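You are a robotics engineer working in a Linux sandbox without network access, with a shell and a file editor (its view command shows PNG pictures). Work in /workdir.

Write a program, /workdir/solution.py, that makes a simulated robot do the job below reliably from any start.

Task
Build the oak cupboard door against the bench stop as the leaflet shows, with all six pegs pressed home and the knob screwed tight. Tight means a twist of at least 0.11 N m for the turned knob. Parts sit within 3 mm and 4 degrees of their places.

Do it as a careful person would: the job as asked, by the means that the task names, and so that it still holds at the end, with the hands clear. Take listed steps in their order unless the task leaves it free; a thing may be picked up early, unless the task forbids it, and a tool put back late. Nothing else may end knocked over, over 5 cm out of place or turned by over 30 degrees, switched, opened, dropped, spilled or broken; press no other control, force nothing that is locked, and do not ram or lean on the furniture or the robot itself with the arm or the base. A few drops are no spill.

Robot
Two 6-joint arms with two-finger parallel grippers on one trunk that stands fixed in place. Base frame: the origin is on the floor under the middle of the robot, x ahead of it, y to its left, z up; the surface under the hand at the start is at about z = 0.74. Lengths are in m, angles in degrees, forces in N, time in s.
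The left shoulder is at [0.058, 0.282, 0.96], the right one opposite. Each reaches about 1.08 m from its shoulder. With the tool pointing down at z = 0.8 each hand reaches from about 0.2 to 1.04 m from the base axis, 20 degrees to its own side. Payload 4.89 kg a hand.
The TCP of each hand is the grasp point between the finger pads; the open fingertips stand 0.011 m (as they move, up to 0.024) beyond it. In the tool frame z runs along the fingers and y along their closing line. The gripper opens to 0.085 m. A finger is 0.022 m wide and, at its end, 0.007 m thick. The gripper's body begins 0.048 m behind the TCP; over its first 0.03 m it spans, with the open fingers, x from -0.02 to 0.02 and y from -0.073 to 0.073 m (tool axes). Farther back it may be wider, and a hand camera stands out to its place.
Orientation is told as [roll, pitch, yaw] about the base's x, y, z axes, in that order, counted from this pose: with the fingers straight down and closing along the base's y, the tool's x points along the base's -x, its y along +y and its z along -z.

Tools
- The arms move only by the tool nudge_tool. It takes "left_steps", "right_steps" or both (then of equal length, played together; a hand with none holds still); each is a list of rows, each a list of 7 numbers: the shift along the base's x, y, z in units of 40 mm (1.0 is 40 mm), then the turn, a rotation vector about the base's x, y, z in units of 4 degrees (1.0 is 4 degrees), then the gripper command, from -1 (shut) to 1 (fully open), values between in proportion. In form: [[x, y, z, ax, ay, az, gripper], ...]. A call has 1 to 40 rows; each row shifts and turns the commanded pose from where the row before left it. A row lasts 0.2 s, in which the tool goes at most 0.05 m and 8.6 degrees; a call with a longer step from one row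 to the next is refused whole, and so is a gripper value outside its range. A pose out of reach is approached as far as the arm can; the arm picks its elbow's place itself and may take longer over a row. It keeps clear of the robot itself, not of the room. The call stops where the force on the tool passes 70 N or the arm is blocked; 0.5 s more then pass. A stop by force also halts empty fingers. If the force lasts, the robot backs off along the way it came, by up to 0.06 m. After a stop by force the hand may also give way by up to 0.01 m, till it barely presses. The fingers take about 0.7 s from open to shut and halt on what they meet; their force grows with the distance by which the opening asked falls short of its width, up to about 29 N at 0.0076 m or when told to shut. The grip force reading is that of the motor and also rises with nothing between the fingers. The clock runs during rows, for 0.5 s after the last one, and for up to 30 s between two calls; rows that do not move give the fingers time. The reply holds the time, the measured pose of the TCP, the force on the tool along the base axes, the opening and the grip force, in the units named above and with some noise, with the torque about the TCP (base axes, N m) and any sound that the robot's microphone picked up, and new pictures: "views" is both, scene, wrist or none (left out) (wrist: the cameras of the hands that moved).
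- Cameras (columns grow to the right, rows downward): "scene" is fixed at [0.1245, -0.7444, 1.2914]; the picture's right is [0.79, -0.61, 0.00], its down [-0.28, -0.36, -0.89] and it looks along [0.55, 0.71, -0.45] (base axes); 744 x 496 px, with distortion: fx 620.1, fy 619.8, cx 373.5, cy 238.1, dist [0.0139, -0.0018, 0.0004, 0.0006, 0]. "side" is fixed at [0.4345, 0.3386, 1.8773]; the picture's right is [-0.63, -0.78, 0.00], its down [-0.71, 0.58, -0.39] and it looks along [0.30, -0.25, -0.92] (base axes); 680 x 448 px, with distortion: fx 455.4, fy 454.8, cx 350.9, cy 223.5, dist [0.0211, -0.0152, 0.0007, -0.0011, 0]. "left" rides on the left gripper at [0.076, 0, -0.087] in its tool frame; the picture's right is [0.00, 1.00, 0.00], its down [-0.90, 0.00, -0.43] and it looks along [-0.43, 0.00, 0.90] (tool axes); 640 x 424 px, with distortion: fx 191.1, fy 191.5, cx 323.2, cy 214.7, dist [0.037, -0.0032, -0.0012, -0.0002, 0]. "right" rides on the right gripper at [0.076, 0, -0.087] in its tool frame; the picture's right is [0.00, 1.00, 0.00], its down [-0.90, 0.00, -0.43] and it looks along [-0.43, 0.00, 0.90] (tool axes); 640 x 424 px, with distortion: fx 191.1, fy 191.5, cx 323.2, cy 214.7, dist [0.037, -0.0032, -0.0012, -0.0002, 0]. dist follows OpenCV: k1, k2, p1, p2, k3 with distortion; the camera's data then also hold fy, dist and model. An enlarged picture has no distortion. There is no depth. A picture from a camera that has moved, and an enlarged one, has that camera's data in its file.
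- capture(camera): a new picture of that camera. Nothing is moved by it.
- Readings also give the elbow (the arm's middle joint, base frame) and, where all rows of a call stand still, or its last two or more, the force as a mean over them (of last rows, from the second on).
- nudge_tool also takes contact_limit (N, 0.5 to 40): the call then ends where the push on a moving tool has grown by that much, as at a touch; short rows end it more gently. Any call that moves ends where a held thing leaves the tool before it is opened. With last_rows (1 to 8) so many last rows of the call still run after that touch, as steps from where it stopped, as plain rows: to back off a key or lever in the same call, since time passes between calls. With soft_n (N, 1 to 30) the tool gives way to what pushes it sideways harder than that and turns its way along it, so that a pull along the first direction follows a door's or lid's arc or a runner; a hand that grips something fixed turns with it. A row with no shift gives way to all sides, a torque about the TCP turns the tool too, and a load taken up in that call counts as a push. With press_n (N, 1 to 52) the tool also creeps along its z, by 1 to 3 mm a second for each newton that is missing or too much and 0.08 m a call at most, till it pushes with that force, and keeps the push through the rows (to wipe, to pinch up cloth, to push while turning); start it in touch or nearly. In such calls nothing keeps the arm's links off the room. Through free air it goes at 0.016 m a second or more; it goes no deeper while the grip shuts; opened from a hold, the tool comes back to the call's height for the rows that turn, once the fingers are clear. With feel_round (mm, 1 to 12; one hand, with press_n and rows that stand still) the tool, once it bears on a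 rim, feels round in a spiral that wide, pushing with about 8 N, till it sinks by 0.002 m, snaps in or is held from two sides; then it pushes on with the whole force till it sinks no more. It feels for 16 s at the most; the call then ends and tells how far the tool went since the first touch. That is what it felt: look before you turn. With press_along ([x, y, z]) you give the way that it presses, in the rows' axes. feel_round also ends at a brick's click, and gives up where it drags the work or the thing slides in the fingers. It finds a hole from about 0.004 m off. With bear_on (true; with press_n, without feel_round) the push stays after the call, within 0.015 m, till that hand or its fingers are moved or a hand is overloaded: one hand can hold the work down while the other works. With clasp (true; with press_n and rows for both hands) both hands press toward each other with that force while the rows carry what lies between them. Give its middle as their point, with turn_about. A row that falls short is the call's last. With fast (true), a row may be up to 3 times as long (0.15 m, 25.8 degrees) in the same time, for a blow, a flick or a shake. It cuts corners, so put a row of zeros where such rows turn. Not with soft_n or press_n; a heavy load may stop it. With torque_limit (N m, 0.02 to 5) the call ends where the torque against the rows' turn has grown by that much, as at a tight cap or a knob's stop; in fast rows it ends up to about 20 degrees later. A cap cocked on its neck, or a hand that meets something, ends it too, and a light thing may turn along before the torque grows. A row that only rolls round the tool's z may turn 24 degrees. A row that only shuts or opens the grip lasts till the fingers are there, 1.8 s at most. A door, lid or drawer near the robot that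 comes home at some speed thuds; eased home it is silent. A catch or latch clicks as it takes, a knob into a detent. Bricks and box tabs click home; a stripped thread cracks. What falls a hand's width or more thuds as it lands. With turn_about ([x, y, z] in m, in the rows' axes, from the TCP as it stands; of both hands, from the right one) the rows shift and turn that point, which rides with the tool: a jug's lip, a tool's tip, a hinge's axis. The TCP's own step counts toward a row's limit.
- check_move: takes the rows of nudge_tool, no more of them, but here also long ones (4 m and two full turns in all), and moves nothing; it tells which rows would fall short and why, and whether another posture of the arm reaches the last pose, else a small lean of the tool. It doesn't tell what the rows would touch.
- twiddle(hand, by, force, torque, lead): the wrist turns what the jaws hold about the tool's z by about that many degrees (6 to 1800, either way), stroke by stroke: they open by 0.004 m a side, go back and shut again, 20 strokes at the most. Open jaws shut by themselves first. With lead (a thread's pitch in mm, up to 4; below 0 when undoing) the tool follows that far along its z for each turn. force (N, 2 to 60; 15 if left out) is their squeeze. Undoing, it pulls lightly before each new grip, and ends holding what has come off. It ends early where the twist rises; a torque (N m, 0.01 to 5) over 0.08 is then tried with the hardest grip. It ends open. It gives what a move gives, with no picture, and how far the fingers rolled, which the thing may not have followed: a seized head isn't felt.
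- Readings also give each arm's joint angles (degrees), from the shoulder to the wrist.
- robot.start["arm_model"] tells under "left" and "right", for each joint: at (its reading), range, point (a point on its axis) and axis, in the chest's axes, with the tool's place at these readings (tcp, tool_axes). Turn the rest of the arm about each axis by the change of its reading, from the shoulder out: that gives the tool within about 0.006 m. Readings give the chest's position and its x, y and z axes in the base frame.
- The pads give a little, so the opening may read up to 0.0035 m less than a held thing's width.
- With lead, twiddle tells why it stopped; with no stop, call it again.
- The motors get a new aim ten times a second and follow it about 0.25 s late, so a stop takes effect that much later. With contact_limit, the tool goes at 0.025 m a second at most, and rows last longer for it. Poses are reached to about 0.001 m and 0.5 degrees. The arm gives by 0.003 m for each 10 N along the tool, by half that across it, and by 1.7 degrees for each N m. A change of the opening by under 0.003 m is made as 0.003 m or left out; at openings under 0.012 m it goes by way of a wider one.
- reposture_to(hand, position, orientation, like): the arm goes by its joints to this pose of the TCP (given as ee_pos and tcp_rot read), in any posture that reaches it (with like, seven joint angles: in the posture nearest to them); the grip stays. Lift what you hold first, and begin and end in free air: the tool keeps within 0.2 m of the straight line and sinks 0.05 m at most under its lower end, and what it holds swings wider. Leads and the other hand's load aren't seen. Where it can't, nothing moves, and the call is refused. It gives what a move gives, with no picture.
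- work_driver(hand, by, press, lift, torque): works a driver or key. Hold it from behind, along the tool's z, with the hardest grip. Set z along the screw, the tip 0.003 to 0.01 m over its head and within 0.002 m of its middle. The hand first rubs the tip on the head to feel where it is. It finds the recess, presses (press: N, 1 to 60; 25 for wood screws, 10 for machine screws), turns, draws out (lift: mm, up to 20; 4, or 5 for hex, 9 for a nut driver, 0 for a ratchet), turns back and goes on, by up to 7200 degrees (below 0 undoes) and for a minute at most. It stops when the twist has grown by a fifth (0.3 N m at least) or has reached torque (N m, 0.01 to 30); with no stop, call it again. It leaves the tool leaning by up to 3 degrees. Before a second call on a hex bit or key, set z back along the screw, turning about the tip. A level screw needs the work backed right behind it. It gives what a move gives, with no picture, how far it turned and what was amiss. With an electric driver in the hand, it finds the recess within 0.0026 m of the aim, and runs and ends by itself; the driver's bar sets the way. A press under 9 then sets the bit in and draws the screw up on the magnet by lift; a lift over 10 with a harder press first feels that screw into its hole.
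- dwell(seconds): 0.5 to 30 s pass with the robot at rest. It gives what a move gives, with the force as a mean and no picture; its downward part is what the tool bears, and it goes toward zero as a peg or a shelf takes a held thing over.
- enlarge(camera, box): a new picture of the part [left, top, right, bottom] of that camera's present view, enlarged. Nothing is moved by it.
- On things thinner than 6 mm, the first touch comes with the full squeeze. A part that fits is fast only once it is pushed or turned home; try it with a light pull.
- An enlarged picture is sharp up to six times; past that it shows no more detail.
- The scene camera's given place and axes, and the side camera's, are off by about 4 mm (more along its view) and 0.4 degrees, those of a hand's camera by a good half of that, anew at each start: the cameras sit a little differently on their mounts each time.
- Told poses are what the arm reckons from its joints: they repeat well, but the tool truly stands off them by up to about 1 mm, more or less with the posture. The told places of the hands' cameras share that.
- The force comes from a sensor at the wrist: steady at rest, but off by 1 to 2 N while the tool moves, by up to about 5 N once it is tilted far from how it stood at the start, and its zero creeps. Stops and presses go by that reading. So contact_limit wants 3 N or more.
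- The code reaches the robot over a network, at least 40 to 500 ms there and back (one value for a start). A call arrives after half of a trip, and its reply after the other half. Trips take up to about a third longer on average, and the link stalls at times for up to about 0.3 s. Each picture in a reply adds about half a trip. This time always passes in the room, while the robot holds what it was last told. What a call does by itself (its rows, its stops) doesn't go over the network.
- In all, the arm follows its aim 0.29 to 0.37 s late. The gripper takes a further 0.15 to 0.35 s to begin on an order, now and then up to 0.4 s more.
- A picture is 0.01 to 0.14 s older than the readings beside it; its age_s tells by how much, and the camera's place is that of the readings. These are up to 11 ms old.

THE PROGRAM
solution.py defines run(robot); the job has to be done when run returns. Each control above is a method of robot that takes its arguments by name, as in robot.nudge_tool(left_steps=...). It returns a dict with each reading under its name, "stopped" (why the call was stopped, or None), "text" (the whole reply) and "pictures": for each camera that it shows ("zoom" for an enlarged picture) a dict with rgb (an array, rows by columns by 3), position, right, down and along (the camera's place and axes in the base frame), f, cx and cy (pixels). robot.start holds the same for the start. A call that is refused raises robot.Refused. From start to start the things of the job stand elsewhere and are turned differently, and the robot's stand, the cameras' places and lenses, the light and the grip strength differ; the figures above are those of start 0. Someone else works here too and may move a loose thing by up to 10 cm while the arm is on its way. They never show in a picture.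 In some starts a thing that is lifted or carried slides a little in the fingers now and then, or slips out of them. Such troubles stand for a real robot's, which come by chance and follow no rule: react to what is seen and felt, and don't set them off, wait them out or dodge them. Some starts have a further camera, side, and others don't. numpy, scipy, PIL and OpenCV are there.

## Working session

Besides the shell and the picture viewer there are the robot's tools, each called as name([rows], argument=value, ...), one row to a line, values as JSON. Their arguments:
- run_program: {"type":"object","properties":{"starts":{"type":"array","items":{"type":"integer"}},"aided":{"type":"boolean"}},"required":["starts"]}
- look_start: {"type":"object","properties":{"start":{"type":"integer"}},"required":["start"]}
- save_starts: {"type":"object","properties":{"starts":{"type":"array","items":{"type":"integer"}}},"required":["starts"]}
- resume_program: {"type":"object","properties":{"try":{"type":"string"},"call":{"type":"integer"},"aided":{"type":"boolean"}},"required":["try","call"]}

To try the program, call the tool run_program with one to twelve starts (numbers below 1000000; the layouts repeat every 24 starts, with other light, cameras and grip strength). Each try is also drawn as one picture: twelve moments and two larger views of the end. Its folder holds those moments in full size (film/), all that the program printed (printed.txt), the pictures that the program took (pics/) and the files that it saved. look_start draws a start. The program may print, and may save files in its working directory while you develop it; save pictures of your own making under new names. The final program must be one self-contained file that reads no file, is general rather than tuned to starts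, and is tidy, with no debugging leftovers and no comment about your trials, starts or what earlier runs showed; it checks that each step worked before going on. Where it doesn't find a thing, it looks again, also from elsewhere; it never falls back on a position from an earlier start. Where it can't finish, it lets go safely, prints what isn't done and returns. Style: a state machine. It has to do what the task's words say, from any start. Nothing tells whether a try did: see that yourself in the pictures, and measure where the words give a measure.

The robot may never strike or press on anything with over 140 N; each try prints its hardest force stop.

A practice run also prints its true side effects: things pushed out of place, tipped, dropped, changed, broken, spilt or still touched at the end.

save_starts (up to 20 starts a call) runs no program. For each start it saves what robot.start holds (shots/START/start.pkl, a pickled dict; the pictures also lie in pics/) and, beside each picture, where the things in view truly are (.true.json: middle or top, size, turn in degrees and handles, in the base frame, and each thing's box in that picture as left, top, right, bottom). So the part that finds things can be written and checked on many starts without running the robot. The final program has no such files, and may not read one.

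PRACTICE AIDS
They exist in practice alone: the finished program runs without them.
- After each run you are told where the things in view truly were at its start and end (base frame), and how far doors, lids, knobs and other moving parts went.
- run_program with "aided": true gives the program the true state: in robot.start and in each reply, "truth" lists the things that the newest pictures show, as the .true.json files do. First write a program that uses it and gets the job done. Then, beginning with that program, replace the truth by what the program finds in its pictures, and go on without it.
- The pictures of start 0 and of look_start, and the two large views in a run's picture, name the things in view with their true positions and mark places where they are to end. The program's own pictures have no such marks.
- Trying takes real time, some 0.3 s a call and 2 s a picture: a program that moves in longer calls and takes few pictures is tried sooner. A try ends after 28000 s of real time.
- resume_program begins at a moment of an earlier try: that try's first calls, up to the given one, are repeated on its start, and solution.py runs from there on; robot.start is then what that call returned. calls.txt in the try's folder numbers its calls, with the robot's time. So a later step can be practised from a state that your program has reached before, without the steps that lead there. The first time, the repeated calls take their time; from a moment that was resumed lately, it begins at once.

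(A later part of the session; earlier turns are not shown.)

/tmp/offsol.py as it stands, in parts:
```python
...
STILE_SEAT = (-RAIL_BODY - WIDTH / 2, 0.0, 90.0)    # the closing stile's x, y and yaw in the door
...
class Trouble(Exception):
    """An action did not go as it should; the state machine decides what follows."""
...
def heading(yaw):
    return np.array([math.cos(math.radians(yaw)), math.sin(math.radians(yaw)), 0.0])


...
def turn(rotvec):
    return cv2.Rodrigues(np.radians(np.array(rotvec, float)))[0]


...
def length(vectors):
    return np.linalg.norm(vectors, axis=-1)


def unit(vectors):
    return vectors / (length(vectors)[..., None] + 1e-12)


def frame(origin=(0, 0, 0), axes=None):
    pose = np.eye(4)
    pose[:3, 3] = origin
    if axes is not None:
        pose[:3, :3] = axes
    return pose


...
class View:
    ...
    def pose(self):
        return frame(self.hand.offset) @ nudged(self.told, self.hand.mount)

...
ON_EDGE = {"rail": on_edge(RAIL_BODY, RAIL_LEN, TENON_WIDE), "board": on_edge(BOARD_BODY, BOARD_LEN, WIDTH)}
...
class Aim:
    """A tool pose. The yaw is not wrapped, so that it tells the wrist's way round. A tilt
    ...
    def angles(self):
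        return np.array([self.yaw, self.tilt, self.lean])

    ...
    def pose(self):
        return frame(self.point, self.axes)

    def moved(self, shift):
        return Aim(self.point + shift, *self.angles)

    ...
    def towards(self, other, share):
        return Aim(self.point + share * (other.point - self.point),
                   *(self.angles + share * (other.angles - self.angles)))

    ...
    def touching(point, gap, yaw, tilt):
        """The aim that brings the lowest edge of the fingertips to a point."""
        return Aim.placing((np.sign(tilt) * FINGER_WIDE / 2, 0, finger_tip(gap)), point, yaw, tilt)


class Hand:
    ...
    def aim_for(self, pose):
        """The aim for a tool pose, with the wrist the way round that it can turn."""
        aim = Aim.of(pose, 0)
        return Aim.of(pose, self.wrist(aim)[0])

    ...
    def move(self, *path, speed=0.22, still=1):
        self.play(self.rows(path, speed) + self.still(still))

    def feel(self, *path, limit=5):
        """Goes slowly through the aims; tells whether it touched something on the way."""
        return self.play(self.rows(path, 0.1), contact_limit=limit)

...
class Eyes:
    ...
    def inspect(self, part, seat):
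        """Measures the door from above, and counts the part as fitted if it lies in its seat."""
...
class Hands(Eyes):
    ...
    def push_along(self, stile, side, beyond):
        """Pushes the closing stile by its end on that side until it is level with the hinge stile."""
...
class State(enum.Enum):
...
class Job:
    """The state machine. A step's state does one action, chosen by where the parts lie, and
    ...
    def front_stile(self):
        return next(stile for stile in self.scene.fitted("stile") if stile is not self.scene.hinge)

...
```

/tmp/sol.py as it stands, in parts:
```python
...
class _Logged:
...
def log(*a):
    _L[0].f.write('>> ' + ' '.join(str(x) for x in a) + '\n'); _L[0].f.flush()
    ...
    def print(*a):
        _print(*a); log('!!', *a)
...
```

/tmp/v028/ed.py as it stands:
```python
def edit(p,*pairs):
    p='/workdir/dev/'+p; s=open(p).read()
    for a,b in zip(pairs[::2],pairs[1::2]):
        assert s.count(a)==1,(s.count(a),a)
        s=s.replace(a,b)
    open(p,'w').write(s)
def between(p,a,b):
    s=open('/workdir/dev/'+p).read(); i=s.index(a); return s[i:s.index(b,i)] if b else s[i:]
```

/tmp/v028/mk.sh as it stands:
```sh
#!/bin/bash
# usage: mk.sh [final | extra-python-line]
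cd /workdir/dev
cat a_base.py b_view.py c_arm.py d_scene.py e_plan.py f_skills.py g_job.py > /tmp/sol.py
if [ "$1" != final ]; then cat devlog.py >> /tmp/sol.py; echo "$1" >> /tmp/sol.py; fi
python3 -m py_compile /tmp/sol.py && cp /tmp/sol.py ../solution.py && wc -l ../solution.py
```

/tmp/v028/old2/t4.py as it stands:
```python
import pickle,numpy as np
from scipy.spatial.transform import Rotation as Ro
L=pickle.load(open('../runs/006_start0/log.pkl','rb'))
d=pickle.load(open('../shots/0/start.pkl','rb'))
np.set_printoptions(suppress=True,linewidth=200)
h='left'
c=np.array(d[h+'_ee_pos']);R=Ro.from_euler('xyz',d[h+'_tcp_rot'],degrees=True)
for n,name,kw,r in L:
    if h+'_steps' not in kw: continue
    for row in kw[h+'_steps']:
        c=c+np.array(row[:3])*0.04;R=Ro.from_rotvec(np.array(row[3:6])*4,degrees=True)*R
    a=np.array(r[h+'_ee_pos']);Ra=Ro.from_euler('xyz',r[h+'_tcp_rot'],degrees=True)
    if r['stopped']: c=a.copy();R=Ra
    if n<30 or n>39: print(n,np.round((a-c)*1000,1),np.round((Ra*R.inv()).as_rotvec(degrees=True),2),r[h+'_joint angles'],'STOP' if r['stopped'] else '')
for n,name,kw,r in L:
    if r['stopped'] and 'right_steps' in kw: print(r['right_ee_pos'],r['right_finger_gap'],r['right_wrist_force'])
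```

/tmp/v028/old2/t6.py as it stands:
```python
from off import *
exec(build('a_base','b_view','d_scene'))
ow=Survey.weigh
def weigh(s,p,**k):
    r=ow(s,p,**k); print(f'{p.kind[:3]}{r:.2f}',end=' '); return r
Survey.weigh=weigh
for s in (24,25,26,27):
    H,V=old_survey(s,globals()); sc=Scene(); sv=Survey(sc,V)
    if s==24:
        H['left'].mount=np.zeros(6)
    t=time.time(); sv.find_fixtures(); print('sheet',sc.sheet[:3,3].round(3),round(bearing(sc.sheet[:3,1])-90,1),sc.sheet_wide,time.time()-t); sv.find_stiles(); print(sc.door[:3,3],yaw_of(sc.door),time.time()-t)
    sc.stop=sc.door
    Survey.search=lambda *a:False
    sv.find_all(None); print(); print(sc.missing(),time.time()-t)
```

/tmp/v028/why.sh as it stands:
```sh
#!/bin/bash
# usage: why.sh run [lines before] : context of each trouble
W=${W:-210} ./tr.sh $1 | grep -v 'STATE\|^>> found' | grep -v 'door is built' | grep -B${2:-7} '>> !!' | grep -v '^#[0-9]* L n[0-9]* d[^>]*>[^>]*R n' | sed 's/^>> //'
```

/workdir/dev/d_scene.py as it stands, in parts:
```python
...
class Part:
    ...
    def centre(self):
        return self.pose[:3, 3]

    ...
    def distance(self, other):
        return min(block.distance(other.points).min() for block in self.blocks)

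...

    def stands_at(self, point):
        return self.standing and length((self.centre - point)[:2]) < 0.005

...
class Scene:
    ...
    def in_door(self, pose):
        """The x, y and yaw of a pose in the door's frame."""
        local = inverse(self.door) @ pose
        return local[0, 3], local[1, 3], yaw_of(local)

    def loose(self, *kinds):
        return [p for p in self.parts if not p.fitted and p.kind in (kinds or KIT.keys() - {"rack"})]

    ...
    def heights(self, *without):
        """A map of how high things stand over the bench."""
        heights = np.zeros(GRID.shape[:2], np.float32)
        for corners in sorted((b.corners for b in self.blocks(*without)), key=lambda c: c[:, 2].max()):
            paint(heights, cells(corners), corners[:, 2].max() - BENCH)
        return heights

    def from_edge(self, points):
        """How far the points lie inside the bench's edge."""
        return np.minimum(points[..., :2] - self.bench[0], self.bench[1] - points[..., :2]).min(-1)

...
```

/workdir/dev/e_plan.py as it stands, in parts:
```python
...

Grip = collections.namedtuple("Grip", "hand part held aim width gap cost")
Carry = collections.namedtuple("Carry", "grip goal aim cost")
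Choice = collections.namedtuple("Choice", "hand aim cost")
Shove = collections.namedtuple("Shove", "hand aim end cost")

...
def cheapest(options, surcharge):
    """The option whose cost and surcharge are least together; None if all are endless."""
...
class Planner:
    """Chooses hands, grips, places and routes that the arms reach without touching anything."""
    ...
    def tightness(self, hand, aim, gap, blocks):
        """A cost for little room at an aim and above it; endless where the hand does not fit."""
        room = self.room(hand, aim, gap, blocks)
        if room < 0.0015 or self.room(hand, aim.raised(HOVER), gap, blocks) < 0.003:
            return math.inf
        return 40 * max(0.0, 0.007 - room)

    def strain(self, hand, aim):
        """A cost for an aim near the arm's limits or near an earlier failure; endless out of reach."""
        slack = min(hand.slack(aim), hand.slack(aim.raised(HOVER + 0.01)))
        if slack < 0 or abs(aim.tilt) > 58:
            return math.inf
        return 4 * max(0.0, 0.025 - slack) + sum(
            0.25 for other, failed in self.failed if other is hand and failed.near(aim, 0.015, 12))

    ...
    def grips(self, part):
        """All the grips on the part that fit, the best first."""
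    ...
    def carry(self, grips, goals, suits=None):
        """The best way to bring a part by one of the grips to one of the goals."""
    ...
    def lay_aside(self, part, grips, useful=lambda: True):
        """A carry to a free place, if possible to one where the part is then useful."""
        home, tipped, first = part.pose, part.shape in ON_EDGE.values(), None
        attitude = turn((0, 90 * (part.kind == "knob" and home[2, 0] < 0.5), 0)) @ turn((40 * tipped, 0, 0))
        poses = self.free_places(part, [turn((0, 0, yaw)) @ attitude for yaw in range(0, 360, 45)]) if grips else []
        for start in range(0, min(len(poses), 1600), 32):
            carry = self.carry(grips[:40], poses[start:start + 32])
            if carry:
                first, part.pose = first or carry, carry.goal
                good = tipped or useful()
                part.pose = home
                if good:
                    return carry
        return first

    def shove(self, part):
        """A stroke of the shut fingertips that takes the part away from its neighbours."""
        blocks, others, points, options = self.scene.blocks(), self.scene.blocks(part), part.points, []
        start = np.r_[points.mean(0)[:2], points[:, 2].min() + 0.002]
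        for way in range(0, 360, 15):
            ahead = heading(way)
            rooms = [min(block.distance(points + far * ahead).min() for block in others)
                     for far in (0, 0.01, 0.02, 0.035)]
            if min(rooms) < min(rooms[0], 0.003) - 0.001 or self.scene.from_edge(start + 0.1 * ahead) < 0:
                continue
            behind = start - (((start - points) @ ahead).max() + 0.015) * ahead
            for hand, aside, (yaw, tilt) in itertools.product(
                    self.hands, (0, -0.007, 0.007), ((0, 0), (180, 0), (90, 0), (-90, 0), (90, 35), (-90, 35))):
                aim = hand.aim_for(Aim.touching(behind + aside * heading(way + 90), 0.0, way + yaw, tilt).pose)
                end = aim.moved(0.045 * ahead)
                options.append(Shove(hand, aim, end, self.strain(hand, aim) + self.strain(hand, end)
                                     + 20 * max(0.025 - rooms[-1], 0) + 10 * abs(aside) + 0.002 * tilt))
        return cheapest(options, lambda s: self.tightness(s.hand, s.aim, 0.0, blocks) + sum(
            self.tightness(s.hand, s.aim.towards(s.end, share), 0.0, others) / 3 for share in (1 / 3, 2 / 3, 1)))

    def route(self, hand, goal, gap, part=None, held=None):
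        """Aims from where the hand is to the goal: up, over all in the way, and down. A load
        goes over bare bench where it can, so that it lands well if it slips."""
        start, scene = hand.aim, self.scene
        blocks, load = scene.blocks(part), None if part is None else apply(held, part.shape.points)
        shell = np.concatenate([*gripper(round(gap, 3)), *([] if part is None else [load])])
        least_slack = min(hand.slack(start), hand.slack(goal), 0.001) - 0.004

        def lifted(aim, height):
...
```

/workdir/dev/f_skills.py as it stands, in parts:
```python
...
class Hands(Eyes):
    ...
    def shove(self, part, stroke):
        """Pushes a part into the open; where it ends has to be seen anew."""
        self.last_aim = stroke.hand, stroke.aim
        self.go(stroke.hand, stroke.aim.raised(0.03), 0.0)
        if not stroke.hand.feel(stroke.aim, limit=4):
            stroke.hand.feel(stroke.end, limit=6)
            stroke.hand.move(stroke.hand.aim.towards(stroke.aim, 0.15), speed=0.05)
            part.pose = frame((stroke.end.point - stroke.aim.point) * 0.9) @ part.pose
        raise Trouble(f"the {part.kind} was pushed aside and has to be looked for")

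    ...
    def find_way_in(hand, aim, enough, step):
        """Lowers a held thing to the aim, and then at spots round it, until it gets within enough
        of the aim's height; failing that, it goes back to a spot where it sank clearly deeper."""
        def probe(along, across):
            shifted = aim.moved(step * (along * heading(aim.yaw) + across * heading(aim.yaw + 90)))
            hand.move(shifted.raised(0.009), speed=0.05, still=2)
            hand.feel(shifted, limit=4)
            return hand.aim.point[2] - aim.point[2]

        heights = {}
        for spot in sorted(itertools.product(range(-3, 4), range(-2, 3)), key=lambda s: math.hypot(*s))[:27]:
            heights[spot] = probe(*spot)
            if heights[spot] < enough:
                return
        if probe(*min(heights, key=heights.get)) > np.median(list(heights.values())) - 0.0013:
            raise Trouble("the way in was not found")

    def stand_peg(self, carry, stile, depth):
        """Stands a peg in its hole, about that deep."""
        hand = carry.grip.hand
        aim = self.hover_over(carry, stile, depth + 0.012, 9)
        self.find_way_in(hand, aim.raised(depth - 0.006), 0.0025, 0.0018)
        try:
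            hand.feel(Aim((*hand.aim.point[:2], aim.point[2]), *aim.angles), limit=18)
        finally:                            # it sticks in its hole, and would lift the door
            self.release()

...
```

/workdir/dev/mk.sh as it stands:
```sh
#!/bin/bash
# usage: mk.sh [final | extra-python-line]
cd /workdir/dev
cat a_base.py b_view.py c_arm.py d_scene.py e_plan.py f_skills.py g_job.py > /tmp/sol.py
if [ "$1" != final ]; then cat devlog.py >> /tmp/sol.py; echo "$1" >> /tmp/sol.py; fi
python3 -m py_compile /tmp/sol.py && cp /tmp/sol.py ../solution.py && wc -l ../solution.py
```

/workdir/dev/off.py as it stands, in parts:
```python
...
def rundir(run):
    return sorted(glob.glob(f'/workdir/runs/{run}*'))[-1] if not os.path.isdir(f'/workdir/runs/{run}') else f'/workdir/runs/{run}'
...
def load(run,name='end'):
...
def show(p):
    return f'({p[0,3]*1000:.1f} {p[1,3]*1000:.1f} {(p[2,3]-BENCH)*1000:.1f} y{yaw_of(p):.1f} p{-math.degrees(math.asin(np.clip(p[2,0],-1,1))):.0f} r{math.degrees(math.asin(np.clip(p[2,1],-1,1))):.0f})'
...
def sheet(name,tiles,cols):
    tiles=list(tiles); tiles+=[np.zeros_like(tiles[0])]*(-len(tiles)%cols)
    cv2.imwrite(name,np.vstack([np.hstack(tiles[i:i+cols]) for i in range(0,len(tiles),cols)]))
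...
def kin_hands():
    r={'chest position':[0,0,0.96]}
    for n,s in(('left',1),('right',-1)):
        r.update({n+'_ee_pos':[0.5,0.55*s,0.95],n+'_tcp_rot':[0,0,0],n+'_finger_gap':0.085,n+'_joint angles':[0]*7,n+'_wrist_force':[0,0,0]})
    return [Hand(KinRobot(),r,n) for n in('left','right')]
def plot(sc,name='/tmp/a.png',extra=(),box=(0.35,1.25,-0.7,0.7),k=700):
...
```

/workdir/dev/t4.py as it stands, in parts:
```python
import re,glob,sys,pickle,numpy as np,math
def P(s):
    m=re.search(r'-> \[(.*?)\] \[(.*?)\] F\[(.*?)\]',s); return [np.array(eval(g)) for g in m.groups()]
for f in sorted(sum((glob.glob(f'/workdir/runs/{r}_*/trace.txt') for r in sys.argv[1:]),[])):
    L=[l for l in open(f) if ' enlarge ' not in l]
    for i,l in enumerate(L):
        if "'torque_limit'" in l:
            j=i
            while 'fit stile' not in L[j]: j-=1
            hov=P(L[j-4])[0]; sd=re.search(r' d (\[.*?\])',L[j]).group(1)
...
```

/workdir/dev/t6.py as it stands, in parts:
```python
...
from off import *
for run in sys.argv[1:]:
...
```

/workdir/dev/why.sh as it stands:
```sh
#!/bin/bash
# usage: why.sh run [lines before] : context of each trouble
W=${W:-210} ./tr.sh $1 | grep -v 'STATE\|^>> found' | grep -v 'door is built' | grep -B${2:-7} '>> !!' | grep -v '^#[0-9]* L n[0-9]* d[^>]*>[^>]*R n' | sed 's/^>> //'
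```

```bash
cd /workdir/dev; mkdir -p v029; cp [a-g]_*.py v029/; ./why.sh 029_start17 9 | cut -c1-190 | head -24; for s in 21 22 16 1; do ./why.sh 029_start$s 3 | grep -B3 'not where' | cut -c1-170; done; python3 t4.py 029; python3 t6.py '029_start*' | grep 'start\|SQUARE' | uniq | paste - - | head -14
```

```text
fit stile v 83 (541.2 110.0 0.0 y90.3 p-0 r0) d [1.1,0.1,0.0] h1.00 l1.00 r1.00
lay rail left (619.2 331.8 0.0 y157.7 p-0 r0) aim [-22.0,0.0,0.0] gap 0.051 cost 0.20 to (700.8 99.5 0.0 y179.9 p-0 r0) [-0.0,0.0,0.0]
reach rail left (619.2 331.8 0.0 y157.7 p-0 r0) aim [-22.0,0.0,0.0] gap 0.051 cost 0.07 
#84 L n16 d[79.1,256.8,45.5] g0.20 -> [0.6194,0.3322,0.8099] [0.1,-0.3,-22.3] F[0.2,0.2,0.4] gap 0.0516 t=167.5
fit rail v 85 (618.7 332.4 0.0 y157.6 p-0 r0) d [-0.5,0.6,0.0] f1.00 h0.96 l1.00 r1.00
#86 {cl4} L n3 d[-0.6,0.5,-45.1] g0.20 -> [0.6185,0.3328,0.7646] [0.1,-0.3,-22.3] F[-0.1,0.1,0.0] gap 0.0512 t=170.6
#87 L n1 d[0.0,0.0,0.0] g-1.00 -> [0.6185,0.3329,0.7645] [-0.2,-0.1,-22.3] F[-0.2,0.0,0.7] gap 0.04 t=172.9
#88 L n12 d[82.0,-233.2,29.9] g-1.00 -> [0.7013,0.0997,0.7949] [0.0,-0.1,-0.3] F[0.2,0.2,-0.9] gap 0.04 t=176.3
#89 {cl4} L n2 d[-0.3,-0.1,-34.1] g-1.00 -> [0.7022,0.0989,0.7849] [0.0,-0.2,-0.3] F[0.8,-0.2,5.9] gap 0.0 t=178.1 TOUCH
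!! the rails in the hinge stile: the rail did not come down on the bench
--
fit rail v 285 (751.1 -26.4 0.0 y179.7 p-0 r0) d [-0.0,-0.2,0.0] l1.00 r1.00
fit rail v 285 (751.8 224.1 0.0 y-179.8 p-0 r0) d [-0.0,0.3,0.0] l1.00 r1.00
fit rail v 285 (751.4 99.4 0.0 y179.8 p-0 r0) d [-0.0,-0.1,0.0] l1.00 r1.00
fit board v 285 (790.8 161.1 0.0 y90.0 p-0 r0) d [0.1,-0.0,0.0] l1.00 r1.00
lay board right (537.6 -216.5 0.0 y90.6 p-0 r0) aim [-89.0,0.0,0.0] gap 0.051 cost 0.24 to (636.5 36.9 0.0 y89.9 p-0 r0) [-90.0,0.0,0.0]
reach board right (537.6 -216.5 0.0 y90.6 p-0 r0) aim [-89.0,0.0,0.0] gap 0.051 cost 0.10 
#286 L n17 d[-367.6,426.3,76.1] g1.00 -> [0.5,0.5495,0.9494] [0.0,0.0,0.0] F[0.3,0.7,-0.2] gap 0.0848 t=595.8
#287 R n17 d[37.6,309.5,-139.7] g0.20 -> [0.5391,-0.2404,0.8109] [0.3,-0.1,-89.5] F[-0.1,0.7,-0.7] gap 0.0512 t=600.2
fit board v 288 (537.6 -216.5 0.0 y90.6 p-0 r0) d [0.0,0.0,0.0] f0.00 l0.00 r0.00
!! the boards in their grooves: the board is not where it was
reach stile left (562.0 6.8 0.0 y100.4 p-0 r0) aim [100.0,0.0,0.0] gap 0.051 cost 0.07 
#79 L n19 d[-170.9,-80.4,-17.7] g0.20 -> [0.5563,0.0411,0.809] [-0.3,0.0,100.1] F[0.2,0.1,0.2] gap 0.0513 t=155.8
fit stile v 80 (567.2 5.7 0.0 y100.3 p-0 r0) d [5.1,-1.0,0.0] h0.21 l0.00 r0.00
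!! the rails in the hinge stile: the stile is not where it was
#98 {cl4} L n2 d[0.1,-0.1,-34.1] g-1.00 -> [0.5877,0.1096,0.7654] [0.3,-44.9,-0.1] F[2.3,-0.2,0.0] gap 0.0131 t=187.2 TOUCH
#99 L n1 d[0.0,0.0,0.0] g-0.43 -> [0.5877,0.1096,0.7654] [0.3,-44.9,-0.1] F[2.4,-0.2,-0.3] gap 0.0239 t=188.6
fit peg v 100 (604.4 112.2 6.3 y-0.5 p-0 r0) d [4.2,2.5,0.0] h0.92
!! the rails in the hinge stile: the peg is not where it was
reach peg left (795.6 191.0 6.6 y-28.0 p-0 r0) aim [62.0,0.0,0.0] gap 0.047 cost 2.42 
#456 L n11 d[183.9,66.5,-27.9] g0.11 -> [0.8072,0.1926,0.8085] [0.1,0.1,62.0] F[-0.7,0.4,-0.1] gap 0.0472 t=845.9
fit peg v 457 (792.4 193.6 6.6 y-30.1 p-0 r0) d [-3.1,2.6,0.0] h0.57 s0.58
!! the pegs in the closing stile: the peg is not where it was
#208 L n29 d[-263.8,575.3,75.9] g1.00 -> [0.4999,0.5502,0.948] [0.0,-0.1,-0.2] F[0.3,0.2,-0.1] gap 0.0851 t=399.0
#209 R n18 d[219.7,286.1,-139.8] g0.20 -> [0.7202,-0.2628,0.8106] [-0.2,-0.2,-94.6] F[-0.5,0.3,0.3] gap 0.0511 t=403.2
fit board v 210 (721.3 -240.1 0.0 y85.6 p-0 r0) d [0.0,0.0,0.0] f0.00 l0.00 r0.00
!! the boards in their grooves: the board is not where it was
9_start1 [0.0, -0.4, -0.2] [-0.3, 0.0, 0.9] [[-0.1,-0.1,6.6],[-1.0,-0.1,6.5],[-0.5,-2.2,8.5],[-0.5,2.0,8.3],[1.4,-0.4,8.2],[-1.7,-2.1,8.4],[-1.2,1.2,8.1],[0.9,-1.7,8.0],[1.1,1.0,7.1],[-2.6,-0.1,8.2],[-0.8,-2.7,7.9],[0.2,1.8,7.6],[2.3,-0.4,7.1],[-2.5,-1.1,7.9],[-2.5,0.6,7.6],[-1.6,-2.3,7.7],[-1.3,2.0,7.5],[0.8,-2.5,7.0],[0.3,1.6,5.2]] after turn 4.2
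9_start14 [-0.1, 0.1, -0.1] [-0.1, 0.3, 0.7] [[0.0,0.0,7.7],[-2.0,-0.3,7.6],[0.1,-1.0,7.5],[-0.3,1.4,7.8],[1.2,-0.3,7.1],[-1.9,-1.0,7.0],[-1.8,1.3,7.3],[1.3,-1.4,6.5],[0.8,1.2,7.2],[-2.7,0.0,6.9],[0.0,-2.3,5.3]] after turn 4.5
9_start16 [-0.1, -0.0, -0.1] [-0.4, 0.2, 1.1] [[-0.2,0.1,6.2]] after turn 5.8
9_start17 [-0.8, -0.3, -0.1] [-0.7, 0.3, 0.5] [[0.2,-0.2,5.8]] after turn 5.3
9_start19 [0.1, -0.7, -1.8] [-0.6, -0.1, 0.7] [[0.3,-0.7,7.2],[-0.6,-1.6,6.3]] after turn 5.9
9_start2 [-0.2, 0.1, 0.0] [-0.5, -0.2, 1.1] [[0.1,-0.1,6.4]] after turn 6.2
9_start20 [-0.3, -0.3, 0.1] [-0.3, -0.2, 0.8] [[-0.1,-0.2,5.7]] after turn 5.4
9_start21 [-0.0, -0.1, -0.2] [0.3, 0.6, 0.7] [[0.1,0.1,6.6],[-0.2,-0.3,5.7]] after turn 5.3
9_start22 [-0.5, 0.1, -0.1] [0.1, 0.6, 0.6] [[0.0,0.2,5.8]] after turn 5.4
9_start23 [-0.2, -0.8, -1.8] [0.1, -0.5, 1.0] [[0.1,0.0,6.7]] after turn 6.0
9_start3 [-0.4, 0.3, 0.1] [-0.5, 0.4, 0.7] [[-0.1,0.1,6.6]] after turn 6.1
029_start1	   end.p SQUARE_UP stop -1.1 0.7 0.1 ten 0.3 0.5 0.4 b6 p6 cs -0.4 0.4 0.1
029_start14	   end.p SQUARE_UP stop -1.0 0.7 0.1 ten 0.4 0.9 0.9 b6 p6 cs -0.6 -0.7 0.1
029_start16	   j0531 SQUARE_UP stop -0.6 -0.7 0.1 ten -0.7 -0.6 0.3 b6 p6 cs -0.5 0.3 0.0
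   end.p SQUARE_UP stop -0.6 -0.8 0.2 ten -0.7 -0.6 0.3 b6 p6 cs -0.3 -0.4 0.2	029_start17
   end.p SQUARE_UP stop -0.8 0.9 -0.2 ten 0.5 0.6 0.9 b6 p6 cs -0.8 0.5 -0.2	029_start18
029_start19	   end.p SQUARE_UP stop -0.6 0.2 -0.1 ten 0.9 1.2 1.3 b6 p6 cs -0.4 1.0 -0.1
029_start2	   end.p SQUARE_UP stop -0.5 0.1 0.2 ten -0.0 0.2 0.1 b6 p6 cs -0.4 -0.3 0.2
029_start20	   end.p SQUARE_UP stop -1.0 0.5 0.1 ten -0.5 0.2 0.6 b6 p6 cs -0.4 -0.4 0.1
029_start21	   end.p SQUARE_UP stop -0.9 -0.6 0.1 ten -0.5 -0.2 0.1 b6 p6 cs -0.8 0.9 0.1
029_start22	   end.p SQUARE_UP stop -0.7 -0.9 0.1 ten 0.1 -0.0 0.4 b6 p6 cs -0.5 0.9 -0.0
029_start23	   end.p SQUARE_UP stop -0.8 -0.9 0.1 ten 0.4 0.1 0.6 b6 p6 cs -0.5 -0.3 0.1
029_start3	   end.p SQUARE_UP stop -1.6 0.3 0.1 ten -0.1 0.1 0.6 b6 p6 cs -0.8 0.7 -0.0
```

```bash
cd /workdir/dev; cat > /tmp/e.py <<'EOF'
from ed import *
edit('f_skills.py',
between('f_skills.py','        """Lowers a held thing to the aim, and then at spots','        def probe('),
'''        """Lowers a held thing to the aim, and then at spots round it, until it gets within enough of
        the aim's height, or nearly so and clearly deeper than at the other spots."""
''',
between('f_skills.py','        heights = {}\n','    def stand_peg'),
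'''        heights = {}
        for spot in sorted(itertools.product(range(-3, 4), range(-2, 3)), key=lambda s: math.hypot(*s))[:23]:
            heights[spot] = probe(*spot)
            deep = np.clip(np.median(list(heights.values())) - 0.0015, enough, enough + 0.001)
            lowest = min(heights, key=heights.get)
            if lowest != spot and heights[lowest] < deep:
                heights[lowest] = probe(*lowest)
            if heights[lowest] < deep:
                return
        raise Trouble("the way in was not found")

''')
edit('d_scene.py','''    def stands_at(self, point):''','''    @contextlib.contextmanager
    def supposed_at(self, pose):
        home, self.pose = self.pose, pose
        try:
            yield
        finally:
            self.pose = home

    def stands_at(self, point):''')
edit('e_plan.py',
'''        home, tipped, first = part.pose, part.shape in ON_EDGE.values(), None
        attitude = turn((0, 90 * (part.kind == "knob" and home[2, 0] < 0.5), 0)) @ turn((40 * tipped, 0, 0))
''','''        tipped, first = part.shape in ON_EDGE.values(), None
        attitude = turn((0, 90 * (part.kind == "knob" and part.pose[2, 0] < 0.5), 0)) @ turn((40 * tipped, 0, 0))
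''',
'''                first, part.pose = first or carry, carry.goal
                good = tipped or useful()
                part.pose = home
                if good:
                    return carry
''','''                first = first or carry
                with part.supposed_at(carry.goal):
                    if tipped or useful():
                        return carry
''',
'Shove = collections.namedtuple("Shove", "hand aim end cost")','Shove = collections.namedtuple("Shove", "hand aim end shift cost")',
between('e_plan.py','    def shove(self, part):','    def route('),
'''    def shove(self, part):
        """A stroke of the shut fingertips that takes the part to where a grip fits, or towards such a place."""
        scene, points, options = self.scene, part.points, []
        blocks, others = scene.blocks(), [*scene.blocks(part), scene.leaflet]
        start = np.r_[points.mean(0)[:2], points[:, 2].min() + 0.002]
        for way, far in itertools.product(range(0, 360, 15), (0.03, 0.08)):
            ahead = heading(way)
            rooms = [min(block.distance(points + share * far * ahead).min() for block in others)
                     for share in np.linspace(0, 1, 7)]
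            if min(rooms) < min(rooms[0], 0.003) - 0.001 or scene.from_edge(start + (far + 0.06) * ahead) < 0:
                continue
            with part.supposed_at(frame(far * ahead) @ part.pose):
                remote = min(length((part.centre - hand.base)[:2]) for hand in self.hands)
                cost = (20 * max(0.025 - rooms[-1], 0) + 10 * max(remote - 0.82, 0) + 2 * far
                        + 2 * (not self.grips(part)))
            for hand, aside, (yaw, tilt) in itertools.product(self.hands, (0, -0.007, 0.007), SHOVE_ATTITUDES):
                overhang = np.ptp(points[:, 2]) * math.tan(math.radians(tilt)) * (yaw == 180)
                behind = start - (((start - points) @ ahead).max() + 0.015 + overhang) * ahead
                aim = hand.aim_for(Aim.touching(behind + aside * heading(way + 90), 0.0, way + yaw, tilt).pose)
                end = aim.moved((far + 0.012) * ahead)
                options.append(Shove(hand, aim, end, far * ahead, cost + self.strain(hand, aim)
                                     + self.strain(hand, end) + 10 * abs(aside) + 0.002 * tilt))
        return cheapest(options, lambda s: self.tightness(s.hand, s.aim, 0.0, blocks) + sum(
            self.tightness(s.hand, s.aim.towards(s.end, share), 0.0, others) / 5 for share in np.linspace(0.2, 1, 5)))

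''',
'''
Grip = collections''','''SHOVE_ATTITUDES = ((0, 0), (180, 0), (90, 0), (-90, 0), (90, 35), (-90, 35), (180, 30), (180, 45))   # yaw, tilt

Grip = collections''')
edit('f_skills.py','''            stroke.hand.feel(stroke.end, limit=6)
            stroke.hand.move(stroke.hand.aim.towards(stroke.aim, 0.15), speed=0.05)
            part.pose = frame((stroke.end.point - stroke.aim.point) * 0.9) @ part.pose
''','''            stroke.hand.feel(stroke.end, limit=8)
            stroke.hand.move(stroke.hand.aim.moved(-0.006 * unit(stroke.shift)), speed=0.05)
            part.pose = frame(stroke.shift) @ part.pose
''')
EOF
PYTHONPATH=. python3 /tmp/e.py; cat > t1.py <<'EOF'
from off import *
for run,d,kind in (('029_start18','j0058','rail'),('029_start18','end','rail'),('028_start13','j0396','peg')):
    fs=sorted(glob.glob(rundir(run)+'/j0*.pkl')); 
    if d!='end': d=[os.path.basename(f)[:-4] for f in fs if os.path.basename(f)>=d][0]
    sc,H,_=load(run,d); P=Planner(sc,kin_hands())
    part=max(sc.loose(kind),key=lambda p:p.centre[0]); t=time.time(); s=P.shove(part)
    print(run,d,show(part.pose),len(P.grips(part)),f'{time.time()-t:.1f}s',s and (s.hand.name,s.aim.point.round(3),s.aim.angles.round(),s.shift.round(3),s.cost))
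EOF
python3 t1.py; ls /workdir/shots | head -3; python3 - <<'EOF'
import json,glob
for s in range(24):
    seen={}
    for f in glob.glob(f'/workdir/shots/{s}/pics/*.true.json'):
        d=json.load(open(f)); 
        for t in (d if isinstance(d,list) else d.get('things',d)):
            if isinstance(t,dict) and 'middle' in t: seen[(t.get('name'),tuple(t['middle']))]=t
    far=[(k[0][:10],k[1][:2]) for k in seen if k[1][0]>0.96 and 'peg' not in k[0] and 'leaf' not in k[0]]
    if far: print(s,far)
EOF
```

```text
029_start18 j0058 (1039.7 415.6 0.0 y100.9 p-0 r0) 0 1.7s ('left', array([1.112, 0.389, 0.766]), array([-15.,  45.,   0.]), array([-0.077,  0.021,  0.   ]), np.float64(1.2446241627483123))
029_start18 end (1096.9 418.7 0.0 y123.4 p-0 r0) 0 1.2s ('left', array([1.066, 0.517, 0.768]), array([15., 35.,  0.]), array([ 0.008, -0.029,  0.   ]), np.float64(4.4200582474215615))
028_start13 j0413 (861.0 182.5 6.6 y171.2 p-0 r0) 3 5.9s None
0
1
10
```

```bash
cd /workdir/dev; cat > t1.py <<'EOF'
from off import *
ims=[]
for run,d,kind in (('028_start13','j0390','peg'),('028_start13','j0413','peg'),('028_start9','j0459','peg')):
    fs=sorted(glob.glob(rundir(run)+'/j0*.pkl')); 
    if d!='end': d=[os.path.basename(f)[:-4] for f in fs if os.path.basename(f)<=d+'.pkl'][-1]
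    sc,H,_=load(run,d); P=Planner(sc,kin_hands())
    part=min(sc.loose(kind),key=lambda p:p.centre[0]); t=time.time(); s=P.shove(part)
    print(run,d,show(part.pose),len(P.grips(part)),f'{time.time()-t:.1f}s',s and (s.hand.name,s.aim.point.round(3),s.aim.angles.round(),s.shift.round(3),s.cost))
    c=part.centre; ims.append(plot(sc,None,box=(c[0]-0.1,c[0]+0.1,c[1]-0.1,c[1]+0.1),k=1500)[:298,:298])
sheet('/tmp/a.png',ims,3)
EOF
python3 t1.py; grep -B6 'pushed aside' /workdir/runs/028_start13/trace.txt /workdir/runs/028_start9/trace.txt | cut -c30-170
```

```text
028_start13 j0389 (829.7 176.9 6.6 y166.7 p-0 r0) 0 8.5s ('left', array([0.787, 0.172, 0.766]), array([90.,  0.,  0.]), array([0.03, 0.  , 0.  ]), np.float64(1.0424640430439402))
028_start13 j0413 (861.0 182.5 6.6 y171.2 p-0 r0) 3 5.4s None
028_start9 j0458 (902.1 242.0 6.6 y53.9 p-0 r0) 0 5.9s ('left', array([0.906, 0.216, 0.766]), array([75.,  0.,  0.]), array([0.021, 0.077, 0.   ]), np.float64(0.8644144226091649))
ce.txt-#389 nudge_tool {} L n5 d[0.0, 0.0, 44.0] g-1.00 -> [0.674, 0.0745, 0.8357] [-0.3, 0.0, 100.3] F[-0.1, 0.8, -1.7] T[-0.13, -0.02, 0.0]
ce.txt->> STATE closing_pegs real 849
ce.txt-#390 nudge_tool {} L n9 d[113.4, 97.1, -40.9] g-1.00 -> [0.7873, 0.1721, 0.7948] [-0.1, 0.5, 90.0] F[-0.1, 1.1, -0.8] T[-0.15, -0.01, 
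ce.txt-#391 nudge_tool {'contact_limit': 4} L n2 d[-0.1, -0.1, -30.2] g-1.00 -> [0.7873, 0.1721, 0.7642] [-0.1, 0.5, 90.0] F[-0.3, 0.9, -1.1]
ce.txt-#392 nudge_tool {'contact_limit': 6} L n4 d[44.9, -0.1, 0.1] g-1.00 -> [0.8323, 0.172, 0.7643] [0.1, -0.2, 90.0] F[-0.4, 0.4, -1.1] T[
ce.txt-#393 nudge_tool {} L n2 d[-6.6, 0.0, -0.0] g-1.00 -> [0.8256, 0.1718, 0.7646] [0.1, -0.2, 90.0] F[0.1, 0.9, -0.8] T[-0.11, 0.04, 0.02]
ce.txt:>> !! the pegs in the closing stile: the peg was pushed aside and has to be looked for

e.txt-#458 nudge_tool {} L n5 d[0.0, 0.0, 44.0] g-1.00 -> [0.7231, 0.1259, 0.8353] [0.2, 0.1, 80.0] F[-0.1, 0.6, -0.7] T[-0.08, -0.03, 0.03] 
e.txt->> STATE closing_pegs real 964
e.txt-#459 nudge_tool {} L n26 d[183.0, 152.6, -40.8] g-1.00 -> [0.9057, 0.2788, 0.7941] [0.0, 0.0, -74.8] F[-0.1, 0.6, 0.1] T[-0.09, -0.05, 
e.txt-#460 nudge_tool {'contact_limit': 4} L n2 d[0.3, 0.0, -29.9] g-1.00 -> [0.906, 0.2787, 0.7643] [0.0, 0.0, -74.7] F[-0.3, 0.8, -0.6] T[-
e.txt-#461 nudge_tool {'contact_limit': 6} L n4 d[11.8, -43.4, 0.0] g-1.00 -> [0.9176, 0.2357, 0.7644] [0.0, 0.0, -74.7] F[-0.4, 1.1, -0.5] T
e.txt-#462 nudge_tool {} L n2 d[-2.0, 6.7, 0.0] g-1.00 -> [0.9156, 0.2423, 0.764] [-0.1, 0.0, -74.7] F[-0.3, 0.8, -0.1] T[-0.1, -0.07, 0.02] 
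e.txt:>> !! the pegs in the closing stile: the peg was pushed aside and has to be looked for
```

View /tmp/a.png

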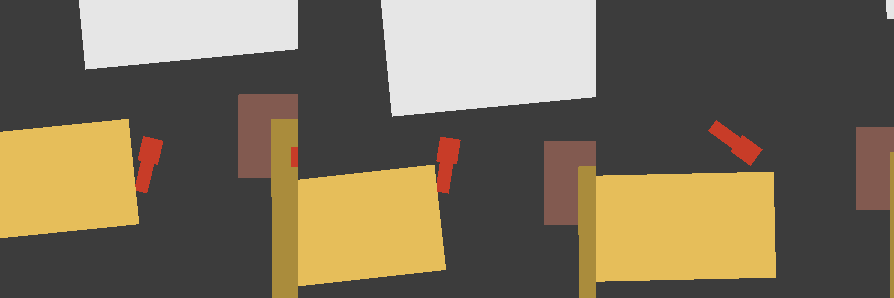

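```bash
cd /workdir/dev; cat > /tmp/hook.py <<'EOF'
_unrack = Job.unrack; _done = set()
def _ur(job):
    if job.step not in _done:
        _done.add(job.step); side = 1 if job.step is State.SQUARE_UP else -1
        log('TEST rack', side); job.hands.push_along(job.front_stile, side, 0.004); job.hands.inspect(job.front_stile, STILE_SEAT)
    log('TEST y', np.round(job.scene.in_door(job.front_stile.pose), 4), np.round(job.scene.in_door(job.scene.stop), 4))
    return _unrack(job)
Job.unrack = _ur
EOF
./mk.sh "$(cat /tmp/hook.py)"
```

```text
2206 ../solution.py
```

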